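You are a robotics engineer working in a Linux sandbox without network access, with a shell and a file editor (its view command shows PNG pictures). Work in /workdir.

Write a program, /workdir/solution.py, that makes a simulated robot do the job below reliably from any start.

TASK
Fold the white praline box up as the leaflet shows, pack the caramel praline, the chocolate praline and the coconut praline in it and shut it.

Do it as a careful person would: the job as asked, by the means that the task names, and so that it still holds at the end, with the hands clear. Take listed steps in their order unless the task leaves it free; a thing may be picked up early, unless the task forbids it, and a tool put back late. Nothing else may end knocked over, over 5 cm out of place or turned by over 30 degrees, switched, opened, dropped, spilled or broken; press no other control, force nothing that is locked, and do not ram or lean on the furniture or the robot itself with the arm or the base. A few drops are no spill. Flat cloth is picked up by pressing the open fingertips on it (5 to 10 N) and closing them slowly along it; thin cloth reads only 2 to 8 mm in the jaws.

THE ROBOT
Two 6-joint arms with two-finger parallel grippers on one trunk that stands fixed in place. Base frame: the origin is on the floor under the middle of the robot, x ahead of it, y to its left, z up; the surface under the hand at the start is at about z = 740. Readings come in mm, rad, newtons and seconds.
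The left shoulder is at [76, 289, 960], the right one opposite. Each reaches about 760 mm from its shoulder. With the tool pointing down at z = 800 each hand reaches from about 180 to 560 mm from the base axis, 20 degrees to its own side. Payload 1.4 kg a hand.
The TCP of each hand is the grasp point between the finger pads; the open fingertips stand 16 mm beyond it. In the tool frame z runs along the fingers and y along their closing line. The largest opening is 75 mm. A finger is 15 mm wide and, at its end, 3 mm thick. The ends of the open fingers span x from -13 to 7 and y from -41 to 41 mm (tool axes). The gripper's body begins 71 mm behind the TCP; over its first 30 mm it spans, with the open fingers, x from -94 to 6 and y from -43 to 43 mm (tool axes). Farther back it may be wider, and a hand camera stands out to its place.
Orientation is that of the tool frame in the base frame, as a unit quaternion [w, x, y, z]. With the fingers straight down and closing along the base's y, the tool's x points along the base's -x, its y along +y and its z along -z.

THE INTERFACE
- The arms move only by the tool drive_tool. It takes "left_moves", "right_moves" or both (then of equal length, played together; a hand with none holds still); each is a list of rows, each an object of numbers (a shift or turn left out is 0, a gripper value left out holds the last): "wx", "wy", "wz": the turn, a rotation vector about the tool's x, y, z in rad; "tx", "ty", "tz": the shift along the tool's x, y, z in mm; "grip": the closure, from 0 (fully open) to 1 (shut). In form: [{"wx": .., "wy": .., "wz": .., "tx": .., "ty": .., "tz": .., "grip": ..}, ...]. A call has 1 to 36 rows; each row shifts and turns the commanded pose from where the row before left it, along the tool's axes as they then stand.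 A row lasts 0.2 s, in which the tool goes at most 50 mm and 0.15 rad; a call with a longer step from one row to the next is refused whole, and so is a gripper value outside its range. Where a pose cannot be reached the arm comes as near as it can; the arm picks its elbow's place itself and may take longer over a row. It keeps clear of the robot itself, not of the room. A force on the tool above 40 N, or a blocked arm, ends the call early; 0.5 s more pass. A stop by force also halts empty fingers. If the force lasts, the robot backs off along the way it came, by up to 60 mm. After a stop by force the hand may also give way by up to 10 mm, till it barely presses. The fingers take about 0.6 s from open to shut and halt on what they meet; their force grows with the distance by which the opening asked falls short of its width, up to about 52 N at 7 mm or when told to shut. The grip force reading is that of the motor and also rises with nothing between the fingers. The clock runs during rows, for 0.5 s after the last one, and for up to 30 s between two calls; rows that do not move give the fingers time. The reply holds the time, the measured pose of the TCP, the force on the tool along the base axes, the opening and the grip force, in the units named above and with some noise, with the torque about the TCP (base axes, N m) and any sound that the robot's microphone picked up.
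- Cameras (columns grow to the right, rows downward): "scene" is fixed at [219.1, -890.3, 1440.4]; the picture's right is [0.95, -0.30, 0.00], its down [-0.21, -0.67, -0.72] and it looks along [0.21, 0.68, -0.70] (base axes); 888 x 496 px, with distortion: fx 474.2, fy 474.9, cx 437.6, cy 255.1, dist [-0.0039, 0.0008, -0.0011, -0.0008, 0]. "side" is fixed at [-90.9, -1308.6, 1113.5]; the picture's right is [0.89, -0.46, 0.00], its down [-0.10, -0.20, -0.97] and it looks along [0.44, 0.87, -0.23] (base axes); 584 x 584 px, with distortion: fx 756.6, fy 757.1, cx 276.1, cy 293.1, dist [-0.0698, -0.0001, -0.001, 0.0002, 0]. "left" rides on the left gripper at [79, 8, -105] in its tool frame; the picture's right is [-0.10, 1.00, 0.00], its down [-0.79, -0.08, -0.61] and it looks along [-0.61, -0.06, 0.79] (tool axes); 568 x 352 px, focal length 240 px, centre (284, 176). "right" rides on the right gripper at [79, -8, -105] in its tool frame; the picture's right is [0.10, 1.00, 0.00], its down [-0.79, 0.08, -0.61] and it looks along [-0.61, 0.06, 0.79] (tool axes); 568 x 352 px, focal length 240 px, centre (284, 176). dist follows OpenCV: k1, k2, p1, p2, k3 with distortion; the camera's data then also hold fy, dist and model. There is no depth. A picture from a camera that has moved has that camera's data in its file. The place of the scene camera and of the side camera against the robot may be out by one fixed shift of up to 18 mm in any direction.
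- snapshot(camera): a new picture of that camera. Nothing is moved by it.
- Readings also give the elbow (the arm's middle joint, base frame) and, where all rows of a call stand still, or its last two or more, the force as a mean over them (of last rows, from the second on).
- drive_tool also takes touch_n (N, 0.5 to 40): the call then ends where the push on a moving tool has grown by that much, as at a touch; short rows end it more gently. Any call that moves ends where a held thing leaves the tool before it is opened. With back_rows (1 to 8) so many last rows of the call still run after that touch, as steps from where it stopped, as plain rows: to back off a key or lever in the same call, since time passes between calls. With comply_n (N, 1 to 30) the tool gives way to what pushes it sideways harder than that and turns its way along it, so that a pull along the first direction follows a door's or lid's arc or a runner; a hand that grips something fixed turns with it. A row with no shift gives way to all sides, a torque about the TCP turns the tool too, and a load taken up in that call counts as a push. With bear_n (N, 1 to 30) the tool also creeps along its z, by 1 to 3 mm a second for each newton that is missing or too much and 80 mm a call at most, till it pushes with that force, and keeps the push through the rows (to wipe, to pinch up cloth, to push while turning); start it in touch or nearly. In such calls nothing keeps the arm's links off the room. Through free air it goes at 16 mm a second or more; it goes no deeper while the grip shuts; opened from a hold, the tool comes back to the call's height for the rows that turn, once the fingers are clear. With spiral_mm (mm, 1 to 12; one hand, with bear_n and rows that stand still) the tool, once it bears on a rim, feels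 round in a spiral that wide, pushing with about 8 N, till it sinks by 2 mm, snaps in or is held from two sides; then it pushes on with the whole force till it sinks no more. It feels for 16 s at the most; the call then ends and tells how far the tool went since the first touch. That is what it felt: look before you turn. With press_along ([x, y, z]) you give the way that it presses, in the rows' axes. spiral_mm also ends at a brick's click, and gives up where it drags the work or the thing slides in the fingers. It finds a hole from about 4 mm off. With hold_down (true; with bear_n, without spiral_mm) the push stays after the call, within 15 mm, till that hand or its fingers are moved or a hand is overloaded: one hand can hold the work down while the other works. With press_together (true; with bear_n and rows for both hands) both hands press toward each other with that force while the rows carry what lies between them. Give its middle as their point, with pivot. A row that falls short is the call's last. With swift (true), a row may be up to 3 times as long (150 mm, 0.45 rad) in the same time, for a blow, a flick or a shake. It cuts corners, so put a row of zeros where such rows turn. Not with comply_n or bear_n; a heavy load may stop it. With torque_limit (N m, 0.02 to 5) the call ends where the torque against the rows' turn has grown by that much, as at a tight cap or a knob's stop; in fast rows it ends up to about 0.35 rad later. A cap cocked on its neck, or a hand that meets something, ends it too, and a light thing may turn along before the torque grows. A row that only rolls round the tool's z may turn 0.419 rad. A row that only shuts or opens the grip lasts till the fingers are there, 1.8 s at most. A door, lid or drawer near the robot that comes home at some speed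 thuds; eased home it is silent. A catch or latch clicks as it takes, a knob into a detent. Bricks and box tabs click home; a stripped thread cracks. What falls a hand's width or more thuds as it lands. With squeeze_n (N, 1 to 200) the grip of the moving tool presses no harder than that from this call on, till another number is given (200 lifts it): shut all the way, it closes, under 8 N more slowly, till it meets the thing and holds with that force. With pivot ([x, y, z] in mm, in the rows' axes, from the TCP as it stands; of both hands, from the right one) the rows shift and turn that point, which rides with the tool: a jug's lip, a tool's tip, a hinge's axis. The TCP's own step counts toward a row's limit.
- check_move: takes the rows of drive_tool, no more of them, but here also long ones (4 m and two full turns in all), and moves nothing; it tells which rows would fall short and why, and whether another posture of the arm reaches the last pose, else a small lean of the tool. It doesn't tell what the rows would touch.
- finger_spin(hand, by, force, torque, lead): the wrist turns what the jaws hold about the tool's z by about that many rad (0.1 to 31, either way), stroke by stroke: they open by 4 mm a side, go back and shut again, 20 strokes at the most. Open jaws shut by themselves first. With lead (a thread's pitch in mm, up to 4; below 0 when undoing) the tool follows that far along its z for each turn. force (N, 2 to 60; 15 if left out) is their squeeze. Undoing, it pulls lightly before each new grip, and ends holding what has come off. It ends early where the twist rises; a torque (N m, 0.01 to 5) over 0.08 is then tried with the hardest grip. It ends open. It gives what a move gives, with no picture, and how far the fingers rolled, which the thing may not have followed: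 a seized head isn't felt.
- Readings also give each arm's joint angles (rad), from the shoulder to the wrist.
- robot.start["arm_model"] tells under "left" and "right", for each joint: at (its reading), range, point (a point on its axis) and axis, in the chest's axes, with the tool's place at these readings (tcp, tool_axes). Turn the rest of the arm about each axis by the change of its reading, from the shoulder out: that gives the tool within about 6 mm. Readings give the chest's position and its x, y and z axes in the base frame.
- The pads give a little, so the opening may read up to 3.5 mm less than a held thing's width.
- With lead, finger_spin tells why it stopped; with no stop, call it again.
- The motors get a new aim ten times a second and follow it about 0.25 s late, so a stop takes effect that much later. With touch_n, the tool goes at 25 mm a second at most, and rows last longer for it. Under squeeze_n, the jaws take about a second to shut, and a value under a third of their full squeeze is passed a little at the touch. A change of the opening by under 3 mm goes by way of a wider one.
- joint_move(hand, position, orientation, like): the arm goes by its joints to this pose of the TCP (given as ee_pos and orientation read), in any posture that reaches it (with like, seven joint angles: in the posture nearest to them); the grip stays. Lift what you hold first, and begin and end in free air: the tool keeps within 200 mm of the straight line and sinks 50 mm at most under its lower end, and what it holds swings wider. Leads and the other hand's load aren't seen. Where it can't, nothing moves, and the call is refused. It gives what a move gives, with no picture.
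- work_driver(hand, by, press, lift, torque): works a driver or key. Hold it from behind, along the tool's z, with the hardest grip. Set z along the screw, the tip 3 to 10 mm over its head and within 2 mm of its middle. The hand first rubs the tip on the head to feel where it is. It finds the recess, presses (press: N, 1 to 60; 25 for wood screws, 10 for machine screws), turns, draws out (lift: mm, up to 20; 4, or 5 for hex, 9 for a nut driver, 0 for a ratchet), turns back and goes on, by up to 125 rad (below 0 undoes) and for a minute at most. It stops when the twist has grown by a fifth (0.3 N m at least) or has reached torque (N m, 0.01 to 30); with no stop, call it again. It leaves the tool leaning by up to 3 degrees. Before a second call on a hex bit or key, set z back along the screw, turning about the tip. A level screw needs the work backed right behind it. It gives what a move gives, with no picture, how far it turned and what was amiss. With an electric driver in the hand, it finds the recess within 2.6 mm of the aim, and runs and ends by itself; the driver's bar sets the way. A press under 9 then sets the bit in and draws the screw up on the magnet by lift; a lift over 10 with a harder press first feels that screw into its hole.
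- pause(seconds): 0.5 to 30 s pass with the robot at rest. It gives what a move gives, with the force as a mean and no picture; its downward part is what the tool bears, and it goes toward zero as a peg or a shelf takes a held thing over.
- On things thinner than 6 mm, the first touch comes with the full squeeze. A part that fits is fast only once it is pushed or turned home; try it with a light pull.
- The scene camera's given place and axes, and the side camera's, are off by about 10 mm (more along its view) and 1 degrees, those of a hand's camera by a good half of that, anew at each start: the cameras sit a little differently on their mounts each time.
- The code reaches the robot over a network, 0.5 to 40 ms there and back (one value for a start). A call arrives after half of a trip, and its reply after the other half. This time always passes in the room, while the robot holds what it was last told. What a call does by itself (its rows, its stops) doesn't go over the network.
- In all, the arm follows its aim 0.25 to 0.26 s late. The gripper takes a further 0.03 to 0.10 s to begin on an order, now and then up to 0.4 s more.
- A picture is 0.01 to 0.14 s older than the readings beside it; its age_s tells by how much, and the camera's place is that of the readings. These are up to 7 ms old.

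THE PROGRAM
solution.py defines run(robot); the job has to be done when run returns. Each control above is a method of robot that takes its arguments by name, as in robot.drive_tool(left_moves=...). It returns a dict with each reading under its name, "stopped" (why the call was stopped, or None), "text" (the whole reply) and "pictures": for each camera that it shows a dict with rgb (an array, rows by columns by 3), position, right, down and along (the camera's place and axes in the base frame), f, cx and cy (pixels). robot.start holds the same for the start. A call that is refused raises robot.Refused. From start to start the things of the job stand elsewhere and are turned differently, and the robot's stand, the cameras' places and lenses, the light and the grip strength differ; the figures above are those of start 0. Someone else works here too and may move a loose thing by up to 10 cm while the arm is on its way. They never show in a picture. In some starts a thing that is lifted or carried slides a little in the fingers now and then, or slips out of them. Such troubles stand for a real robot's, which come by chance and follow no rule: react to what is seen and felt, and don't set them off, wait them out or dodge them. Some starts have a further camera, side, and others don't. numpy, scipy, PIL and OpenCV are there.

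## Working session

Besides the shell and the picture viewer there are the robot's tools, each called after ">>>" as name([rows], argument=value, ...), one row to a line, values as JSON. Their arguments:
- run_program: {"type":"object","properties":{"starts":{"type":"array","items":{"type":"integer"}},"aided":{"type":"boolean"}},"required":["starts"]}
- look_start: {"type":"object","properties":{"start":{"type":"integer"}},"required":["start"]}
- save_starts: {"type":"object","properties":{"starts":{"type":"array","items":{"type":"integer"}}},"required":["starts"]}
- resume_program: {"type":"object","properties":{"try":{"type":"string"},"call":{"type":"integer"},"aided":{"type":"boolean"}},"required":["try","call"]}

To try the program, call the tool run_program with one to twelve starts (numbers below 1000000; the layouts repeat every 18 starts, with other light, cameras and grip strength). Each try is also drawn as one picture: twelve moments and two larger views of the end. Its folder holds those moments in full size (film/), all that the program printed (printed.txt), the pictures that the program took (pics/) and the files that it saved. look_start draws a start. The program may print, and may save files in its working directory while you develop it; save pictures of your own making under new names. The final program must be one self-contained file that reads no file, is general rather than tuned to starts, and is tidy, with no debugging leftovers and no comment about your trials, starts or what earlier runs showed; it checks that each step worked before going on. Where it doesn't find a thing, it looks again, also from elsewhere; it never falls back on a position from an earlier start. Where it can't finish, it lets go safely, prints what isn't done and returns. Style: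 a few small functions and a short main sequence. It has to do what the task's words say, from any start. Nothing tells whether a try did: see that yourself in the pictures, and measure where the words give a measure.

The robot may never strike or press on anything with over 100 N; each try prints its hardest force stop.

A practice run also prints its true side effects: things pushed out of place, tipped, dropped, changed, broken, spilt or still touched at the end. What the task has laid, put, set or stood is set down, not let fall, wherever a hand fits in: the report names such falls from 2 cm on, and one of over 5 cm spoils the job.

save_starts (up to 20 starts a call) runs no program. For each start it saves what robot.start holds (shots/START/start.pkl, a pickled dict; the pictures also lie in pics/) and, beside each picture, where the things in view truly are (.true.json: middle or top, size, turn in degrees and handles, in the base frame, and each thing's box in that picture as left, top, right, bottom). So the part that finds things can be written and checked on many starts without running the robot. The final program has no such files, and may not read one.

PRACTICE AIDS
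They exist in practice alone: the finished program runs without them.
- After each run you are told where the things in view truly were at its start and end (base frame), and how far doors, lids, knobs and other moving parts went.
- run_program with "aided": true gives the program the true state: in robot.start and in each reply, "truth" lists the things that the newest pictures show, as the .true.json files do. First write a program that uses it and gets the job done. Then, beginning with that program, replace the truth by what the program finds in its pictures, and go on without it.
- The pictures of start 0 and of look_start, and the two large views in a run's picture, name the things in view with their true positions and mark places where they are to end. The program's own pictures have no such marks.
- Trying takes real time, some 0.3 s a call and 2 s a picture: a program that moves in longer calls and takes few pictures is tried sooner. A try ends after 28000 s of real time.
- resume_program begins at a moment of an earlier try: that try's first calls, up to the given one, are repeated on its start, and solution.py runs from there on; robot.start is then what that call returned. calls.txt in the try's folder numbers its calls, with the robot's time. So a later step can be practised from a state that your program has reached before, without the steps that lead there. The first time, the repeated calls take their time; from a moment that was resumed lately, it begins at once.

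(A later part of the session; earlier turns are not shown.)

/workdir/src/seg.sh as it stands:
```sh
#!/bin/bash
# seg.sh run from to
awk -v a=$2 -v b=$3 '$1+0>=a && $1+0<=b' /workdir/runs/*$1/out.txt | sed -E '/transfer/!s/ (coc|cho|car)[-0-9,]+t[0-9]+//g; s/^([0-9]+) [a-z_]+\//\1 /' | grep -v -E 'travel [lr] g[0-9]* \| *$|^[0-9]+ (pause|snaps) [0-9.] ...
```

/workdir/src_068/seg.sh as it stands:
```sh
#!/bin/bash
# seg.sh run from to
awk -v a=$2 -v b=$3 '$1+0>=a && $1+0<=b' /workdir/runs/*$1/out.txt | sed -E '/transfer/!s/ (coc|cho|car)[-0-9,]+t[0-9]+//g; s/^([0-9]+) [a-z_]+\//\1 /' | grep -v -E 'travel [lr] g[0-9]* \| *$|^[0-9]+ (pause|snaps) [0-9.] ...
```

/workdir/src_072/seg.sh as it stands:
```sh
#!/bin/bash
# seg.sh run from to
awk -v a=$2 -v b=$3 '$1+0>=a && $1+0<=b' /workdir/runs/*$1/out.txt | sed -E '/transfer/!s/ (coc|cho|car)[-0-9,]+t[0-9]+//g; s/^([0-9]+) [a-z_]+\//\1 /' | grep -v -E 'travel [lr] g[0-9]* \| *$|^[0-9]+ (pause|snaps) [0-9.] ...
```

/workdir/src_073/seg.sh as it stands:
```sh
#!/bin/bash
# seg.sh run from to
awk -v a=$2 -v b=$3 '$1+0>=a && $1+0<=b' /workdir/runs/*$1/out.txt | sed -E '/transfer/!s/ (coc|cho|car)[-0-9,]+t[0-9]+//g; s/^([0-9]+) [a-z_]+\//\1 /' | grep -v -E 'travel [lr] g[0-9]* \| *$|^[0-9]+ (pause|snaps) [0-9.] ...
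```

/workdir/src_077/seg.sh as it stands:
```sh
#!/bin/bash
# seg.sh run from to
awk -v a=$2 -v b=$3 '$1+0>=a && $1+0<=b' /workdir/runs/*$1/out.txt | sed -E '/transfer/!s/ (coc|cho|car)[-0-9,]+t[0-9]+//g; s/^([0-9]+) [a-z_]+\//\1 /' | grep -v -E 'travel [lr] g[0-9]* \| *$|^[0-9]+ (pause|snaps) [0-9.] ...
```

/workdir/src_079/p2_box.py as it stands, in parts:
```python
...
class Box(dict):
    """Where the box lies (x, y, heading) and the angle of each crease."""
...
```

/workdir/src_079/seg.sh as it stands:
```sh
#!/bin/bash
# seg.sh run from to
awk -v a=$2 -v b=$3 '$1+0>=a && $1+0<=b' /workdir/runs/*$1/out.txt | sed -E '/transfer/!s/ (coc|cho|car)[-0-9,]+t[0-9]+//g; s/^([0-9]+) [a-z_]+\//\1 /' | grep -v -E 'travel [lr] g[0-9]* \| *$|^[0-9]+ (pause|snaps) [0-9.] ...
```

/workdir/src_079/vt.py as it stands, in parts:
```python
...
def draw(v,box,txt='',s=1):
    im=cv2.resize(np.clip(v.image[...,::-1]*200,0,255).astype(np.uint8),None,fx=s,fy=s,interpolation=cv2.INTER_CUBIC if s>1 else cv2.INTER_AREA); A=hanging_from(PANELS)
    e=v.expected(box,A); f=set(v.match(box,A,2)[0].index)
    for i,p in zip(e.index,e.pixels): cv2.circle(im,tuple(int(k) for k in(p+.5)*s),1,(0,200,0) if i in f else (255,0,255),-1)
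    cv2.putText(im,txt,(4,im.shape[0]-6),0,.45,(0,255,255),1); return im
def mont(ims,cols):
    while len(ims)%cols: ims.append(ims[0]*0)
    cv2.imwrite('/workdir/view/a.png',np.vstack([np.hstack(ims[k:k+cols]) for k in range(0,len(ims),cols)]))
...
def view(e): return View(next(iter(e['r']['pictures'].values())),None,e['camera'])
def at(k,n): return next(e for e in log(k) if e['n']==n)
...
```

```bash
cd /workdir/src; grep FREE /workdir/runs/079_start4/out.txt | tail -1;  ./seg.sh 079_start4 588 612 | cut -c1-130; echo; ./seg.sh 079_start4 353 386 | cut -c1-130; ./seg.sh 079_start4 490 503 | cut -c1-130; echo; ./seg.sh 079_start11 358 384 | cut -c1-130
```

```text
FREE 425,-130 edge 320.0 -> 425,-130
588 LOOK at 4,-5,-1 sh0.72 1s
591 LOOK NW0(-0) at 4,-7,-1 sh0.99 1s
593 approach r e 0,3,-1 F 0,0,4 g56 | 
594 prise r e 2,-2,1 F 1,2,18 g43 | 417,-120
595 prise r e 1,-1,0 F 1,5,17 g43 | 
596 shut r e 2,-1,0 F 1,4,18 g42/16 | 
597 prise r e 2,4,-10 F 1,3,12 g13/0 | 413,-124 h89 t9 NW9 FG92
598 pause 3 | 417,-127 h86 t7 FG88
599 prise r e 1,1,-2 F 1,-5,-1 g56 | 417,-124 h89 t0
601 travel r e -1,0,1 F 1,0,-2 g75 | 
603 LOOK NW8(9) at 3,-6,-1 sh0.75 1s
605 approach r e -1,3,-3 F -1,0,4 g55 | 
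606 prise r e -2,10,-18 F -1,-5,-5 g39 | 282,-429 h259 t98 heard: thud
607 prise r e -6,6,-17 F 0,3,4 g39 | 
608 shut r e -6,6,-17 F 1,4,2 g0/0 | 
609 let_go r e 1,4,-6 F -2,-3,-6 g14 | 
610 withdraw r e 0,1,-1 F 0,0,-3 g14 | 
612 travel r e -1,1,3 F 1,2,-2 g75 | 

353 LOOK FW16(13) at 1,-4,-1 sh0.95 1s
355 approach l e 2,2,-4 F 0,-4,1 g75 | 
356 raise_fro l e 1,-1,0 F 2,2,3 g75 | 
357 raise_fro l e 6,0,-5 F 7,3,3 g75 | FW76 IW76
358 raise_fro l e 4,-1,-5 F 8,2,-2 g75 | FW78
359 raise_fro l e 1,-1,-3 F 7,2,-2 g75 | NF88 FF88 FW84
360 raise_fro l e 1,-1,-4 F 7,2,-2 g75 | FW85
361 roll_down l e -4,1,5 F 10,7,5 g41 | NS77 NF97 FF98 FW92 WT3 IW80
362 roll_down l e -4,1,7 F 6,5,15 g39 | NS80 FS80 WT4 IW93
363 roll_down l e -1,-2,-6 F -2,0,9 g38 | NS84 FS84 NF90 FF90 FW90 WT13 IW116
364 roll_down l e -9,-4,2 F 1,0,1 g35 | 403,-129 IW119 stopped in row 5 (left hand): the held thing left the tool; the commanded p
365 press_aga r e 2,2,1 F -5,-3,23 g30 | WT12
366 roll_down l e -9,-6,-5 F -1,-2,0 g31 | 404,-131 NS86 FS86 WT19 IW124 stopped in row 13 (left hand): the held thing left the to
367 press_aga r e 2,1,2 F -4,1,23 g30 | WT18 IW125
368 roll_down l e -4,-4,-12 F -1,0,6 g27 | 404,-130 WT25 IW126
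369 roll_down l e -15,-7,-6 F 0,-1,0 g24 | 406,-133 NS87 FS87 WT30 stopped in row 6 (left hand): the held thing left the tool; the
370 press_aga r e 3,1,2 F -3,1,22 g30 | WT31
371 roll_down l e -11,-7,-9 F -3,-2,1 g17 | 407,-133 WT43 IW123 stopped in row 17 (left hand): the held thing left the tool; the c
372 press_aga r e 4,1,2 F -4,2,22 g30 | 
373 roll_down l e -7,-7,-10 F -9,-6,0 g12 | NS88 FS88 WT51 IW122
374 shut l e -5,-6,-10 F -7,-4,0 g9/29 | FW91 WT57
375 lift_off r e 4,-1,4 F -2,4,5 g30 | 407,-132 FW90 WT58 IW121
376 withdraw r e 0,0,-2 F -1,0,-4 g30 | 406,-132 t1 WT60 IW120 BW-2
377 travel r g30 | 406,-131 LID-1
378 travel r g30 | 405,-130 BW-1
379 approach r e -1,-1,-1 F 3,-6,1 g0 | 
380 held_down r e 6,6,14 F -1,-1,3 g0 | 406,-130 IW119 BW-2 stopped in row 10 (right hand): the arm was blocked; the commanded pos
381 let_go l e 7,5,-9 F 1,1,-3 g63 | 400,-110 h90 t0 NS86 FS86 NF87 FF87 FW70 WT32 IW82 BW0 LID0
382 withdraw l e 3,1,-3 F 0,-1,-4 g63 | 401,-110
383 lift_off r e -3,-1,-4 F 1,-2,3 g0 | 
384 withdraw r e -4,2,-15 F 1,-6,-3 g0 | 400,-111 h91 NS78 FS79 NF84 FF85 FW52 IW76
490 LOOK FW50(52) at 2,-1,-1 sh0.92 1s
491 travel l g75 | 396,-123
492 approach l e 2,2,-4 F -1,0,3 g75 | 
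493 raise_fro l e 0,0,-1 F 3,2,2 g75 | 
494 raise_fro l e -2,-1,4 F 7,3,2 g75 | NS79 NF112 FF93 FW90 WT27 IW64
495 roll_down l e -2,-1,1 F 7,4,3 g42 | NF97 FF91 FW89 WT26 IW65
496 roll_down l e -2,1,-1 F 2,2,10 g39 | NS84 FS81 FF92 FW91 WT23 IW89
497 roll_down l e -1,1,-14 F 0,0,7 g38 | FS84 NF89 FF89 FW89 WT35 IW104
498 roll_down l e -9,-3,-8 F 1,1,0 g35 | 398,-125 NS85 FS85 WT38 IW105 stopped in row 4 (left hand): the held thing left the tool;
499 press_aga r e 1,2,2 F -5,1,22 g30 | 
500 roll_down l e 2,1,-18 F -1,0,3 g26 | 398,-123 NS87 FS87 NF90 FF90 WT49 IW113
501 roll_down l e -1,4,-19 F -6,-3,-1 g12 | 397,-123 NS88 FS88 FW90 WT55 IW121
502 shut l e -1,5,-19 F -7,-3,0 g8/26 | WT58
503 lift_off r e 3,2,4 F -1,7,8 g30 | 397,-122 WT59

358 LOOK FW17(15) at 2,-1,-1 sh0.94 1s
360 approach l e 1,1,-2 F 0,-1,4 g74 | 
361 raise_fro l e 0,-2,0 F 4,3,2 g74 | 
362 raise_fro l e 5,-1,-4 F 7,2,3 g75 | NF87 FF88 FW81
363 raise_fro l e 3,-1,-4 F 7,2,0 g75 | FW83
364 raise_fro l e 1,0,-3 F 6,0,3 g75 | NF90 FF89 FW87
365 raise_fro l e 0,1,-3 F 6,2,0 g75 | NF92 FW89 IW71
366 roll_down l e -3,-1,7 F 8,4,4 g42 | NS76 FS79 NF100 FF104 FW93 WT2 IW76
367 roll_down l e -3,0,7 F 8,5,13 g40 | NS79 NF102 FF103 FW92 WT5 IW86
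368 roll_down l e -2,-2,12 F 4,5,20 g39 | NS81 FS81 NF101 FF102 IW93
369 pause 5 | FS82 NF100 FF101 IW95
371 pause 5 | NS84 FS84 NF90 FF90 FW90 WT12 IW121
372 roll_down l e -6,-2,-5 F 0,1,0 g36 | 413,-136 NS85 FS85 WT16 IW122 stopped in row 6 (left hand): the held thing left the tool;
373 press_aga r e 4,2,6 F -2,-1,-1 g30 | 413,-134 h89 WT12 IW124 stopped in row 2 (left hand): the held thing left the tool; the c
374 press_aga l e 5,4,-20 F -2,0,4 g36 | 410,-124 NS86 FS86 NB86 WT14 IW128
375 press_aga r e 2,3,3 F -5,0,23 g30 | 
376 roll_down l e -2,2,-15 F 0,1,0 g37 | WT11 IW129 stopped in row 4 (left hand): the held thing left the tool; the commanded pose
377 press_aga r e 4,3,4 F -5,2,21 g29 | t1 BW1
378 roll_down l e 9,2,-18 F 1,1,0 g13 | 411,-123 t0 NS88 FS88 WT54 IW121 BW0 stopped in row 23 (left hand): the held thing left th
379 press_aga r e 4,5,3 F -4,-1,23 g29 | 
380 roll_down l e 10,1,-18 F 4,3,0 g16 | 411,-122 WT52 IW120 stopped in row 1 (left hand): the held thing left the tool; the comma
381 press_aga r e 5,6,3 F -3,1,22 g29 | 412,-123 WT54 IW121
382 roll_down l e 9,2,-18 F -5,-5,-1 g12 | WT55
383 shut l e 10,3,-19 F -2,-4,-1 g9/33 | FW91 WT58 IW122
384 lift_off r e 5,4,4 F -2,3,6 g29 | FW90 IW121
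```

```bash
cd /workdir/src; export OMP_NUM_THREADS=1; for d in /workdir/runs/07[789]*; do echo $(basename $d) $(grep -m1 FREE $d/out.txt | grep -o "edge [0-9]*") $(grep -m1 LOOK $d/out.txt | grep -o "at [-0-9,]*"); done; grep -h -B1 "blocked" /workdir/runs/079*/out.txt | grep -v -E "PRINT|^--" | cut -c1-100;  grep -h -E "press_hom/held_down" /workdir/runs/07[89]*/out.txt | grep -v blocked | cut -c1-80;  ./seg.sh 079_start9 518 541 | cut -c1-110; python3 - <<'E'
from vt import *
ims=[]
for k,n in(('079_start4',603),('079_start4',392),('079_start11',450),('079_start10',124)):
    e=at(k,n); ims.append(draw(view(e),Box(e['fit']),f'{k} {n}',1.3)[:340])
mont(ims,2)
E
```

```text
077_start0 edge 280 at 0,2,0
077_start3 edge 150 at 16,-1,0
077_start4 edge 320 at 3,-5,-1
077_start6 edge 236 at 2,-8,-1
078_start1 edge 188 at 10,-3,-1
078_start2 edge 150 at 5,6,0
078_start5 edge 208 at -24,-1,-1
078_start7 edge 180 at 3,-6,-1
079_start10 edge 260 at -18,-1,0
079_start11 edge 332 at 7,1,-1
079_start4 edge 320 at 3,-5,-1
079_start9 edge 220 at -10,-3,0
388 held_down/approach r e -2,0,-2 F 1,1,2 g0 | 
389 press_hom/held_down r e 4,7,12 F 1,-6,3 g0 | 412,-124 h90 IW120 stopped in row 10 (right hand): 
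440 held_down/approach r e -2,-1,-4 F 0,6,2 g0 | 
441 press_hom/held_down r e 3,7,13 F 1,-7,2 g0 | 414,-110 t1 WT60 BW-1 stopped in row 10 (right hand
480 held_down/approach r e -3,0,-4 F 2,-7,1 g0 | 413,-99
481 press_hom/held_down r e 2,5,10 F 3,-10,2 g0 | 413,-98 t1 IW119 BW-1 stopped in row 10 (right han
379 held_down/approach r e -1,-1,-1 F 3,-6,1 g0 | 
380 press_hom/held_down r e 6,6,14 F -1,-1,3 g0 | 406,-130 IW119 BW-2 stopped in row 10 (right hand)
419 held_down/approach r e -2,-1,1 F 1,0,3 g0 | 
420 press_hom/held_down r e 4,6,12 F -1,-2,3 g0 | IW119 stopped in row 10 (right hand): the arm was 
455 press_hom/held_down r e 1,7,-1 F -7,1,30 g0 | t1 WT61 IW119 BW-1
456 fold_fron/press_hom l e 3,5,-19 F 0,0,2 g9 | t0 WT60 BW0 stopped in row 1 (right hand): the arm 
355 press_hom/held_down r e -1,7,-2 F -4,-4,30 g0 | t1 WT60 IW119 BW-1
376 press_hom/held_down r e -1,7,0 F -4,-8,32 g0 | h90 t1 WT60 IW120
344 press_hom/held_down r e 2,5,-2 F -4,-7,30 g0 | 426,-155 WT60 BW-1
353 press_hom/held_down r e -2,8,-4 F -4,-8,30 g0 | h91 WT59 IW120 BW-1
403 press_hom/held_down r e 0,6,-5 F -5,0,28 g0 | 408,-166 t1 WT60 IW120 BW-1
533 press_hom/held_down r e 0,8,-2 F -3,-7,29 g0 | 408,-120 t1 WT61 IW119 BW-1
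455 press_hom/held_down r e 1,7,-1 F -7,1,30 g0 | t1 WT61 IW119 BW-1
508 press_hom/held_down r e -1,9,-3 F -4,-4,29 g0 | IW119 BW-1
371 press_hom/held_down r e 0,7,-3 F -5,-7,30 g0 | WT61 IW119
518 LOOK NW79(78) at -6,-7,0 sh0.98 1s
520 approach r e -2,3,-1 F 0,1,4 g75 | 
521 press_ove r e 3,3,-2 F 1,1,3 g75 | 
522 press_ove r e 1,4,0 F -1,-1,14 g75 | 
523 press_ove r e 1,13,-1 F 0,-4,17 g29 | 405,-126 NW147
525 press_ove r e 0,12,2 F -1,-6,0 g71 | NW87
526 press_ove r e 2,2,-1 F 2,-5,-2 g72 | 
529 LOOK NW87(87) at -9,-6,0 sh0.97 1s
531 approach r e 2,3,-2 F 2,5,2 g72 | 
532 press_ove r e 4,3,-2 F 0,1,2 g72 | 
533 press_ove r e 0,5,-1 F 0,3,15 g71 | 
534 press_ove r e -2,15,-1 F -1,-4,17 g28 | 406,-126 NW142
536 press_ove r e 1,10,3 F -1,-4,-1 g71 | 407,-124 h93 NW87
537 press_ove r e 2,2,-1 F -1,-4,-4 g72 | 
540 LOOK NW87(87) at -9,-5,0 sh0.96 1s
```

View /workdir/view/a.png

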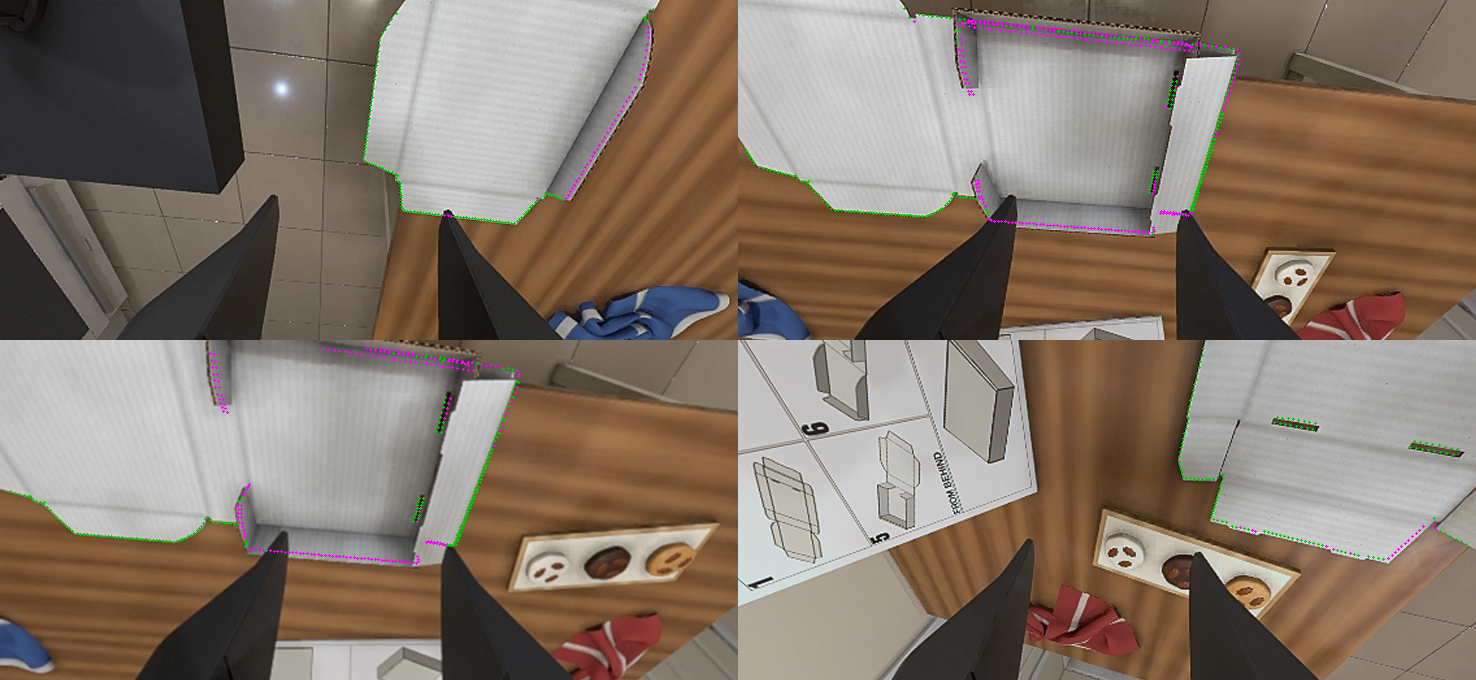

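```bash
cd /workdir/src && wc -l p*.py && cat p4_task.py
```

```text
  301 p1_arm.py
  106 p2_box.py
  365 p3_see.py
   12 p3_truth.py
  560 p4_task.py
   15 p5_run.py
   23 pics.py
   16 pr.py
 1398 total

# ---------------------------------------------------------------- folding

class Section:
    """The upright plane across a crease in which a hand works, its jaws closing across the crease.

    x runs outward from the crease and z up from it; roll leans the hand inward.
    """

    def __init__(self, hinge, outer, lean=0):
        self.hinge, self.outer, self.lean = hinge, outer, lean
        self.axes = turn(x=lean) @ turn(z=90 * outer) @ DOWN

    def shifted(self, x, z):
        return Section(self.hinge @ pose([x, 0, z]), self.outer, self.lean)

    def at(self, x, z, roll, gap=None, down=0, inward=0):
        force = self.hinge[:3, :3] @ turn(x=self.lean / 3) @ [-inward, 0, -down]
        return Step(self.hinge @ pose([x, 0, z], turn(y=-roll) @ self.axes), gap, force)

    def place(self, arm, finger=0):
        return carry(inv(self.hinge) @ arm.now(), [0, finger * arm.opening() / 2, 0])[[0, 2]]

    def roll_limit(self, arm, rolls):
        reached = rolls[0]
        for roll in rolls[1:]:
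            if not arm.reaches(self.at(*((32, 45) if roll < 10 else (-20 * sin(roll), 15)), roll).pose, 0.04):
                break
            reached = roll
        return reached


Stance = namedtuple("Stance", "merit section least_roll most_roll")


def stance_for(arm, box, name):
    """The way to stand over a crease that leaves the hand the most roll. From the inner wall it rolls in between the ears."""
    stances = []
    for lean, along, outer in [(0, 28, 1)] if name == "inner wall" else product((0, -10, 10), (0, -25, 25, -50, 50), (-1, 1)):
        section, awkward = Section(box.hinge(name) @ pose([0, along, 0]), outer, lean), abs(along) / 20 + abs(lean) / 2
        if all(stance.merit < -awkward for stance in stances):
            least, most = section.roll_limit(arm, range(8, -17, -4)), section.roll_limit(arm, range(18, 49, 3))
            stances.append(Stance(min(most - 45, most / 2 - 24) - 3 * max(least + 12, 0) - awkward, section, least, most))
    return max(stances, key=lambda stance: stance.merit)


def prise(arm, section, width, angle, top):
    """Pins the card at a flat flap's crease, squeezes the flap's edge and rolls it up off the table."""
    inner, width = -section.outer, width * cos(angle + 4)
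    arm.approach(section.at(width / 2, 12 + angle, -3).pose, width + 14, 75)
    arm.move([section.at(-7, 0.5, -3), section.at(-7, 0.5, -3, down=10), section.at(-7, 0.5, -3.2, None, 21, 4.5),
              section.at(0, 0.5, -3.8, width - 2, 21, 4.5)], 22, finger=inner)
    on_outer_finger = -section.hinge[:3, 1] @ arm.reply[arm.name + "_moment"]
    arm.move([section.at(0, 0.5, np.clip(1.8 * on_outer_finger - 3.4, -3.7, -2.3), None, 21, 4.5)], finger=inner)
    if arm.shut(16, inner) < width - 6:
        raise Failed("the flap's edge is not held")
    arm.move([section.at(1, 1.5, roll, None, min(21, 26 - roll / 4), 5 - roll / 5) for roll in (20, top)], spin=15, finger=inner)
    arm.wait(3)
    arm.move([section.at(1, 1.5, top - 8, arm.gap + 4, 2), section.at(1, 10, top - 14),
              section.at(-2, 24, top - 22, width + 14), section.at(-2, 80, 5)], 70, finger=inner)


def take_flap(arm, section, width, angle, least_roll):
    """Slips one finger under a raised flap and shuts, which stands it up between the pads.

    Gives how far the fingertips are from the crease.
    """
    roll = max(least_roll, angle - 90)
    across, along = np.array([cos(roll), sin(roll)]), np.array([-sin(roll), cos(roll)])
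    flap = np.array([cos(angle), sin(angle)])
    for radius in range(14, int(width)):
        inner = radius * flap + [0, 2]
        gap = (width * flap - inner) @ across
        if (inner + gap * across)[1] > 0.5:
            break
    middle, depth = inner + gap / 2 * across, (width * flap - inner) @ along
    arm.approach(section.at(*middle + (depth + 12) * along, roll).pose, max(gap + 16, 32), 75)
    arm.move([section.at(*middle, roll)], 50)
    arm.move([section.at(*middle, roll, gap, 2), section.at(*(width - depth) * along, roll, 0, 6)], 25)
    if not 1 < arm.shut() < 12:
        raise Failed("the flap is not between the fingers")
    return np.clip(section.place(arm)[1] / cos(roll), 10, width - 5)


def bend_flap(arm, section, radius, roll):
    """Leans a held flap inward and lets it go."""
    arm.move([section.at(-radius * sin(angle), radius * cos(angle), angle, down=9) for angle in np.linspace(0, roll, 4)])
    arm.wait(4)
    arm.move([section.at(0, radius, 0, down=3), section.at(0, radius, 0, 60)])
    arm.withdraw(75)


def press_over(arm, section, width, angle, fold):
    """Pins the card inside an upright flap with one finger and presses the flap over with the other."""
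    def pressing(fold, radius):
        x, z = radius * cos(fold) - pin, radius * sin(fold)
        roll = np.degrees(np.arctan2(z, x))
        return section.at(pin, 2, roll, np.hypot(x, z), min(7.2 / sin(roll), 19))

    pin, inner = max(-58, width * cos(angle) - 70), -section.outer
    top = next((roll for roll in range(36, 24, -3) if arm.reaches(section.at(pin + 18, 8, roll + 4).pose)), 24)
    arm.approach(section.at(pin + 43, 55, 0).pose, 75, 75)
    arm.move([section.at(pin + 5, 36, 0), section.at(pin, 12, 0)], 50, finger=inner)
    arm.settle()
    arm.move([section.at(pin, 2, 0), section.at(pin, 2, 2, down=14)], 30, finger=inner)
    steps = [pressing(*place) for place in zip(np.linspace(90 + top, fold, 4), np.linspace(1, 0.94, 4) * -pin * sin(top))]
    arm.move(steps, 10, 12, inner)
    arm.wait(6)
    arm.move([section.at(pin, 2, 25, 50, 12), section.at(pin, 2, 10, 72, 6), section.at(pin, 2, 10)], 15, finger=inner)
    arm.move([section.at(-15, 70, 3)])


@contextmanager
def recovering(arm, gap=0):
    """Lets go and draws back if the enclosed moves fail, so that they can be tried again."""
    try:
        yield
    except Failed as trouble:
        print("Trying again:", trouble)
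        let_go(arm, gap)


def let_go(arm, gap=0, height=95):
    """Opens the jaws a little, or to this gap, and lifts the hand; by the joints if a straight lift is stopped."""
    try:
        arm.move([Step(arm.aim, np.clip(arm.opening() + 14, gap, 75))])
        arm.withdraw(height)
    except Failed:
        arm.travel(arm.leaning(pose(max(TABLE + height - arm.aim[2, 3], 30) * UP) @ arm.aim, 0.15))


def angles_below(cell, name, least, tries, place):
    """Yields a crease's angle for as long as it is seen to be too small. Keeps the box at its place meanwhile."""
    shift_box(cell, place)
    while (angle := cell.look(cell.right, name)[name]) < least:
        if (tries := tries - 1) < 0:
            raise Failed(f"the {name} stays at {angle:.0f} degrees")
        if lies_at(cell.box, place, 30):
            yield max(angle, 0)
        else:
            shift_box(cell, place)


def fold_flap(cell, name, least, wanted, place):
    """Folds a flap that lies on the table far over, so that it springs back to the wanted angle."""
    arm, width, over = cell.right, PANELS[name].width, (wanted + 3) / 0.6
    for angle in angles_below(cell, name, least, 14, place):
        _, section, least_roll, most_roll = stance_for(arm, cell.box, name)
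        with recovering(arm):
            if angle < 29 + 0.4 * least_roll:
                prise(arm, section, width, angle, min(most_roll, 42))
                cell.box[name] += 13
            elif angle < 64 or name == "inner wall":
                bend_flap(arm, section, take_flap(arm, section, width, angle, least_roll), min(over - 90, most_roll))
                cell.box[name], over = min(wanted, 78), over + 4 * (wanted < 64)
            else:
                press_over(arm, section, width, angle, np.clip(over, 150, 172))
                cell.box[name], over = wanted, over + 4


def way_round(box, goal):
    """The places on the box's way. It draws back to turn, so that its corners swing clear of what lies ahead."""
    swing = abs(goal["heading"] - box["heading"])
    back = goal["y"] - swing
    return Box(box, y=np.clip(back, box["y"] - 1.4 * swing, box["y"])), Box(goal, y=back), goal


def shift_box(cell, goal, within=14):
    """Slides the box over the table by a raised side. A side that springs back pushes the box off the fingers."""
    arm, box = cell.right, cell.box
    for tried in range(6):
        side = "near side" if box["near side"] > 20 and (box["far side"] < 20 or box["x"] > 465) else "far side"
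        if lies_at(box, goal, within) and not tried or lies_at(cell.look(arm, *[side][:int(box[side] < 70)]), goal, 11 + 2 * tried):
            return
        _, section, least, _ = stance_for(arm, box, side)
        with recovering(arm):
            radius = take_flap(arm, section, PANELS[side].width, box[side], least)
            held, beyond = (section.at(out, radius + 1, 0).pose for out in (0, 25 * cos(np.clip(box[side], 46, 90))))
            arm.move([Step(held)] + [Step(arm.leaning(place.frame() @ inv(box.frame()) @ beyond, 0.01))
                                     for place in way_round(box, goal)], 80, 20)
            arm.move([Step(arm.aim, 44)], 60)
            box.update({key: goal[key] for key in PLACE}, **{side: max(box[side], 45)})
            arm.withdraw(85)
    raise Failed("the box does not slide")


def on_box(box, point, heading, lean):
    """A hand's pose at a point of the box, with its camera and its lean toward the heading."""
    return box.frame() @ pose(point, turn(z=heading) @ turn(y=lean) @ DOWN)


@contextmanager
def held_down(arm, spot, gap, newtons):
    arm.approach(pose(15 * UP) @ spot, gap, 85)
    arm.move([Step(spot), Step(spot, force=newtons * (spot[:3, 2] - 2 * UP) / 3)], 50)
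    yield
    lift_off(arm)


def lift_off(arm):
    if arm.aim[2, 3] < TABLE + 80:
        arm.move([Step(arm.aim)])
        arm.withdraw(90)


def twist_ear(arm, box, name, folded):
    """Takes an ear from above and twists it round its upright crease."""
    panel = PANELS[name]
    end, side = np.sign(panel.hinge)
    corner = box.frame() @ pose([*panel.hinge, 29], turn(z=panel.heading))
    axes = turn(y=-22) @ turn(z=180) @ DOWN if side > 0 else DOWN

    def holding(angle):
        return corner @ pose(axes=turn(z=-end * side * angle)) @ pose([40, 0, 0], axes)

    first = next((angle for angle in range(int(box[name]), folded, 3) if arm.reaches(holding(angle), 0.08)), 90)
    start = pose(carry(box.frame(name) @ CREASES[name], [40, 28 * end * side, 0]), holding(first)[:3, :3])
    arm.approach(pose(34 * UP) @ start, 36, 75)
    arm.move([Step(start), Step(holding(first), 3)], 60)
    if not 1 < arm.shut() < 7:
        raise Failed(f"the {name} is not between the fingers")
    arm.move([Step(holding(angle)) for angle in np.linspace(first, folded, 10)], spin=38)
    arm.wait(5)
    arm.move([Step(holding(angle)) for angle in np.linspace(folded, 90, 4)], spin=38)
    arm.move([Step(arm.aim, 30)])
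    arm.withdraw(85)


def fold_sides(cell):
    """A flap is prised up with its crease on the table, so the box is shifted to suit each."""
    easier = max(("far side", "near side"), key=lambda side: stance_for(cell.right, cell.box, side).merit)
    fold_flap(cell, easier, 23, 28, cell.box)
    place = cell.free_place(WORK_X - 5, WORK_Y, 70)
    shift_box(cell, place)
    cell.right.park()
    cell.calibrate(cell.left, [(cell.box["x"] + x, cell.box["y"] + y, *rest) for x, y, *rest in LEFT_STANDS])
    cell.left.park()
    ck("calibrated")
    fold_flap(cell, "far side", 76, 81, place)
    ck("far side")
    fold_flap(cell, "near side", 76, 81, cell.free_place(np.clip(cell.edge + 110, WORK_X, 440), WORK_Y))


def fold_ears(cell):
    """The left hand holds the blank down while the right turns the ears in."""
    left, right, box = cell.left, cell.right, cell.box
    place = cell.free_place(np.clip(cell.edge + 85, WORK_X, 420), WORK_Y)
    for name in ("far front ear", "far back ear", "near front ear", "near back ear"):
        other_side = -np.sign(PANELS[name].hinge[1])
        for _ in angles_below(cell, name, 76, 5, place):
            right.park()
            with recovering(left), held_down(left, on_box(box, [191, 69 * other_side, CARD], 12 + 29 * other_side, 35), 10, 11):
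                with recovering(right):
                    twist_ear(right, box, name, 150)
                    box[name] = 87
                right.park()
            left.park()


# the front wall's angle, and the outer fingertip's radius on it, its distance from it and its push
RAISE = [(15, 46, 7, 2.3), (30, 45, 4, 2.9), (45, 44, 2, 3.4), (62, 43, 1.5, 3.6), (77, 42, 1.5, 3.6), (90, 42, 1.5, 3.6)]
# the inner fingertip's place, the hand's roll, the gap, the force down and the share of the push that the wall still needs
ROLL_DOWN = [(-37, 77, -42, 52, 0, 1), (-37, 57, -21, 41.5, 2, 0.8), (-36, 45, -6, 38, 10, 0.5),
             (-33, 35, -2, 35, 14, 0.2), (-23, 28, 2, 26, 12, 0), (-9, 22, 0, 12, 9, 0)]
LOCKED_SQUARE = dict.fromkeys(("front wall", "wall top", "inner wall", "near side", "far side", "near front ear", "far front ear"), 90)


def front_section(box):
    return Section(box.hinge("front wall") @ pose([0, 42, 0]), 1, -28)


def lift_front(arm, section, box):
    """Lifts the front wall a little by the inner wall, so that a finger gets under it."""
    def holding(wall, roll, *rest):
        return section.at(*reach_out((56.8, wall), (radius, 90 + roll)), roll, *rest)

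    crease = section.shifted(*reach_out((56.8, box["front wall"])))
    radius = take_flap(arm, crease, PANELS["inner wall"].width, box["front wall"] + box["inner wall"], -16)
    arm.move([holding(15, 0, None, -2), holding(40, 19, None, -2)], 40)
    arm.wait(2)
    arm.move([holding(20, 6), holding(20, 6, 30), section.at(50, 95, 0)], 70)
    box["front wall"] = 16


def raise_front(arm, section, angle):
    """The outer finger pushes the front wall up till it stands square. Gives the push that this takes."""
    def behind(wall, radius, off, push=0, away=(0, 0)):
        x, z = np.maximum(reach_out((radius, wall), (off, wall - 90)), 0.5) + away
        return section.at(x, z, -45, None, -push * cos(wall), push * sin(wall))

    start = angle, 47, np.interp(angle, (15, 45), (16, 13))
    arm.approach(behind(*start, away=(14, 66)).pose, 75, 125)
    arm.move([behind(*start, away=(5.3, 0))], 35, finger=1)
    arm.move([behind(*place) for place in RAISE if place[0] >= min(angle, 90)], 30, finger=1)
    *square, push = RAISE[-1]
    while (lag := section.place(arm, 1)[0] - 1.5) > 1.5 and push < 7:
        push += min(0.3 + 0.12 * lag, 1.5)
        arm.move([behind(*square, push)], finger=1)
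    return push


def roll_down(arm, section, push):
    """The inner finger rolls the inner wall down. That takes time, since it must draw the sides upright by their ears."""
    steps = [section.at(*place, share * push) for *place, share in ROLL_DOWN]
    arm.move(steps[:2], 25, finger=-1)
    for step, (_, height, *_) in zip(steps[2:], ROLL_DOWN[2:]):
        arm.move([step], 3, finger=-1)
        for _ in range(6):
            if section.place(arm, -1)[1] > height + 8:
                arm.wait(5)
    if not 6 < arm.shut(30) < 24 or section.place(arm)[1] > 42:
        raise Failed("the double wall is not between the fingers")


def press_home(left, right, box):
    """The right hand presses on top of the pinched double wall till the tabs click into their slots."""
    lift_off(right)
    behind, wall = on_box(box, [-45, -50, 90], 30, -26), (inv(box.frame()) @ left.now())[0, 3]
    right.travel(behind)
    for beyond in (3, 8, -2):
        with held_down(right, on_box(box, [wall + beyond, -56, 47], 30, -26), 0, 29):
            for squeeze in (5, 10, 5, 10, 5, 10):
                if left.clicks + right.clicks < 2:
                    left.move([Step(left.aim, left.gap + 3.5)])
                    left.shut(squeeze)
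        if left.clicks + right.clicks:
            break
    right.travel(behind)
    let_go(left, 62)


def front_stands(cell):
    """Whether the double wall is seen to stay folded."""
    sprung = Box(cell.box)
    cell.box.update(LOCKED_SQUARE)
    with suppress(Failed):
        if cell.look(cell.right, "front wall")["front wall"] > 80:
            cell.box.update(LOCKED_SQUARE)
            return True
    cell.box.update(sprung)
    return False


def fold_front(cell):
    """With its top creased, the left hand folds the front wall up and over while the right holds the base down."""
    left, right, box = cell.left, cell.right, cell.box
    fold_flap(cell, "inner wall", 66, 82, Box(box))
    place, left.clicks, right.clicks = cell.free_place(np.clip(cell.edge + 80, WORK_X, 420), BOTH_HANDS_Y, 30), 0, 0
    ck("inner wall creased")
    for _ in range(5):
        shift_box(cell, place, 25)
        with recovering(right), held_down(right, on_box(box, [-40, 6, CARD], 180, 33), 30, 17), recovering(left, 62):
            if cell.look(left, "front wall")["front wall"] < 10:
                lift_front(left, front_section(box), box)
                if cell.look(left, "front wall")["front wall"] < 10:
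                    raise Failed("the front wall lies too low for a finger")
            section = front_section(box)
            push = raise_front(left, section, box["front wall"])
            box["front wall"] = max(box["front wall"], 52)
            roll_down(left, section, push)
            box["wall top"] = max(box["wall top"], 35)
            ck("rolled")
            press_home(left, right, box)
        left.park()
        if box["wall top"] > 30 and front_stands(cell) and left.clicks + right.clicks:
            return
    raise Failed("the inner wall's tabs do not click home")


def fold_lid_flaps(cell):
    """The tuck flap is left short of square, so that it will press on the front wall and hold the lid."""
    fold_flap(cell, "far wing", 89, 95, cell.free_place(WORK_X, BOTH_HANDS_Y, 50))
    ck("far wing")
    fold_flap(cell, "near wing", 89, 95, cell.free_place(np.clip(cell.edge + 105, WORK_X, 440), BOTH_HANDS_Y))
    ck("near wing")
    fold_flap(cell, "tuck flap", 50, 55, cell.free_place(np.clip(cell.edge + 80, WORK_X, 420), BOTH_HANDS_Y, 30))


# ---------------------------------------------------------------- packing

SPOTS = {"caramel": (-33, 36), "chocolate": (40, -36), "coconut": (42, 38)}
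CARRY_HEIGHT = TABLE + 75


def grip_pose(arm, point, least_lean, others):
    """A pose for a praline at this point, and its lean. The jaws stay level and clear of the other pralines."""
    out = point - arm.points[0]
    for lean in range(least_lean, 60, 3):
        grips = [pose(point, turn(z=np.degrees(np.arctan2(out[1], out[0])) + swing) @ turn(y=-lean) @ turn(z=180) @ DOWN)
                 for swing in (0, 15, -15, 30, -30, 45, -45)]
        grips = [grip for grip in grips if arm.reaches(grip, 0.03) and arm.reaches(drawn_back(grip), 0.03)]
        if grips:
            return max(grips, key=lambda grip: min([55] + [norm(carry(grip, [0, y, 0]) - other)
                                                          for y in (-40, 40) for other in others])), lean
    raise Failed(f"the {arm.name} hand cannot reach {point.round()}")


def drawn_back(grip):
    rise = CARRY_HEIGHT - grip[2, 3]
    return pose([*-0.6 * rise * grip[:2, 2], rise]) @ grip


def in_box(box, point):
    return abs(carry(inv(box.frame()), point)[:2]).max() < 85


def check_held(arm, name):
    if not 38 < arm.opening() < 60:
        raise Failed(f"the {name} praline is not in the fingers")


def transfer(cell, name, target):
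    """Picks a praline up and sets it down at the target. A steeply leaning hand sees too little for a last look."""
    arm, point = cell.left, cell.find(name)
    others = [other for key, other in cell.pralines.items() if key != name]
    low = np.r_[point[:2], target[2] if in_box(cell.box, point) else point[2] - 3.5]
    grip, lean = grip_pose(arm, low, grip_pose(arm, target, 0, others)[1], others)
    place, _ = grip_pose(arm, target, min(lean, 24), others)
    arm.travel(drawn_back(grip), 75)
    if lean < 28 and norm(arm.view().pralines().get(name, point) - point) > 12:
        raise Failed(f"the {name} praline has been moved")
    arm.move([Step(pose(20 * UP) @ grip), Step(grip), Step(grip, 60)], 70)
    arm.shut(12)
    for steps, speed in (([pose(20 * UP) @ grip, drawn_back(grip)], 70), ([drawn_back(place)], 150), ([pose(20 * UP) @ place, place], 60)):
        check_held(arm, name)
        arm.move([Step(step) for step in steps], speed)
    arm.move([Step(place, force=-2 * UP)])
    arm.move([Step(place, 66), Step(pose(20 * UP) @ place), Step(drawn_back(place))], 70)
    cell.pralines[name] = target
    arm.withdraw(120)


def pack(cell):
    """A praline that slips is picked up from where it lands and set down at its spot."""
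    cell.right.park()
    for name, spot in SPOTS.items():
        for _ in range(6):
            target = carry(cell.look(cell.left).frame(), [*spot, CARD + 4])
            with recovering(cell.left):
                transfer(cell, name, target)
                if norm((cell.find(name) - target)[:2]) < 25:
                    break
        else:
            if not in_box(cell.box, cell.find(name)):
                raise Failed(f"the {name} praline is not in the box")


# ---------------------------------------------------------------- shutting

# the lid's angle, the fingertip's radius on it and the hand's roll
PUSH_OVER = [(10, 160, -25), (20, 145, -25), (30, 130, -28), (40, 115, -31), (50, 105, -34), (60, 100, -37), (68, 100, -40)]


def on_lid(wall, lid, radius, off=0):
    """A point by the lid's outer face, in the back wall's section."""
    return reach_out((50, wall), (radius, wall + lid), (off, wall + lid - 90))


def back_up(arm, box):
    """Sets the fingertips against the front wall, so that the box cannot slide away."""
    front = Section(box.hinge("front wall"), 1)
    arm.approach(front.at(22, 34, -40).pose, 0, 110)
    arm.move([front.at(5, 28, -40)], 40)


def hold_side(arm, box):
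    """Grips the near side and bears down on it, so that the box cannot tip."""
    side = Section(box.hinge("near side") @ pose([0, -12, 0]), -1, 27)
    arm.approach(side.at(0, 66, 0).pose, 32, 110)
    arm.move([side.at(0, 28, 0), side.at(0, 28, 0, 3)], 50)
    if not 1 < arm.shut() < 8:
        raise Failed("the near side is not between the fingers")
    arm.move([side.at(0, 28, 0, down=5)])


def lift_lid(arm, box):
    """Raises the lid by its tuck flap, so that it stays off the table. Pulled taut, it folds at the back wall's foot."""
    def holding(angle, pull=1.5):
        short = np.interp(angle, (0, 30), (0, 28))
        x, z = on_lid(angle, 0, 192.5 + radius * sin(short), -radius * cos(short))
        return section.at(x, z, angle - short, None, -pull * sin(angle), -pull * cos(angle))

    section, flap = Section(box.hinge("back wall"), -1, 24), box.hinge("back wall")
    flap[:3, 3] = np.maximum(box.hinge("tuck flap")[:3, 3], [-np.inf, -np.inf, TABLE + 3.5])
    slope = min(box["back wall"] + box["lid"] + box["tuck flap"], 90)
    radius = take_flap(arm, Section(flap, -1, 24), PANELS["tuck flap"].width, slope, -12) + 2
    angles = [angle for angle in range(0, 77, 4) if angle < 60 or arm.reaches(holding(angle).pose)]
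    arm.move([holding(angle) for angle in angles])
    arm.wait(4)
    arm.move([holding(angle, 0) for angle in angles[::-1] if angle >= 32])
    arm.move([Step(arm.aim, 60), Step(arm.leaning(arm.aim @ pose([0, 0, -45])))])
    box.update({"back wall": 27, "lid": 0})


def swing_lid(arm, box):
    """Pushes the raised lid over from behind till its wings are between the sides."""
    section, wall, lid = Section(box.hinge("back wall"), -1, 14), box["back wall"], box["lid"]
    if wall + lid < 80:
        corner = on_lid(wall, lid, 194)
        arm.travel(arm.leaning(section.at(*corner + [50, 80], -10).pose), 0)
        arm.move([section.at(*corner + [35, -25], -25)])
        arm.move([section.at(*on_lid(angle, lid, 194) + [-6, -25], -25) for angle in np.linspace(wall, 88 - lid, 8)], 80)
    else:
        arm.travel(arm.leaning(section.at(*on_lid(wall, lid, 130, 60), -30).pose), 0)
    arm.move([section.at(*on_lid(90, angle, radius, 3), roll) for angle, radius, roll in PUSH_OVER
              if angle >= min(wall + lid - 90, 68)], 70)


def tuck_in(left, right, box):
    """One left finger holds the lid down while the other folds the tuck flap in behind the front wall."""
    front, back = Section(box.hinge("front wall"), 1), Section(box.hinge("back wall"), -1, 14)

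    def touches(rise, tuck=90):
        return [[-205, 50] + reach_out((192.5, rise), (length, angle), (2, angle + 90)) for length, angle in ((-17, rise), (28, rise - tuck))]

    def fork(rise, tuck, push=0):
        on_top, on_flap = touches(rise, tuck)
        x, z = on_flap - on_top
        return front.at(*on_top, np.degrees(np.arctan2(z, x)), np.hypot(x, z), 0, push)

    free = np.clip(box["tuck flap"], 45, 70)
    left.move([front.at(50, 40, -40), front.at(50, 120, -30), Step(left.leaning(front.at(-15, 160, -21).pose), 42)])
    left.move([fork(17, free)], 50, finger=-1)
    right.move([back.at(-85, 120, -40), back.at(25, 85, -35), back.at(18, 36, -30)])
    right.move([back.at(4, 36, -30, inward=1.5)], 30)
    left.move([fork(17, tuck, push) for tuck, push in zip(np.linspace(free, 104, 4), (2, 3, 4, 4))], 20, 15, -1)
    left.move([fork(9, 100, 4)], 25, 15, -1)
    ck("tucked")
    left.move([front.at(*touches(8)[0], -25), front.at(*touches(4)[0], -20, down=1)], 25, finger=-1)
    left.move([front.at(-30, 85, -22), front.at(-40, 75, -22, 0)], 60)
    left.move([front.at(-40, 52, -22, down=2), front.at(-40, 49, -22, down=7)], 25)
    left.wait(6)
    left.move([front.at(-40, 52, -22), front.at(-30, 90, -25)], 60)
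    right.move([back.at(30, 45, -30), back.at(50, 110, -20)])


def shut_lid(cell):
    left, right, box = cell.left, cell.right, cell.box
    for _ in range(6):
        left.park()
        cell.look(right, "back wall", "lid")
        if box["back wall"] + box["lid"] > 174:
            return
        with recovering(left, 30), recovering(right, 30):
            if box["back wall"] < 13:
                hold_side(left, box)
                lift_lid(right, cell.look(right, "tuck flap"))
                ck("lid lifted")
            else:
                back_up(left, box)
                swing_lid(right, box)
                tuck_in(left, right, box)
                box.update({"back wall": 90, "lid": 90})
        let_go(left, 30, 120)
    raise Failed("the lid does not stay shut")


STEPS = {"find the blank": Cell.survey, "fold the sides up": fold_sides, "turn the ears in": fold_ears,
         "fold and lock the front wall": fold_front, "fold the lid's wings and tuck flap": fold_lid_flaps,
         "pack the pralines": pack, "shut the lid": shut_lid}
```

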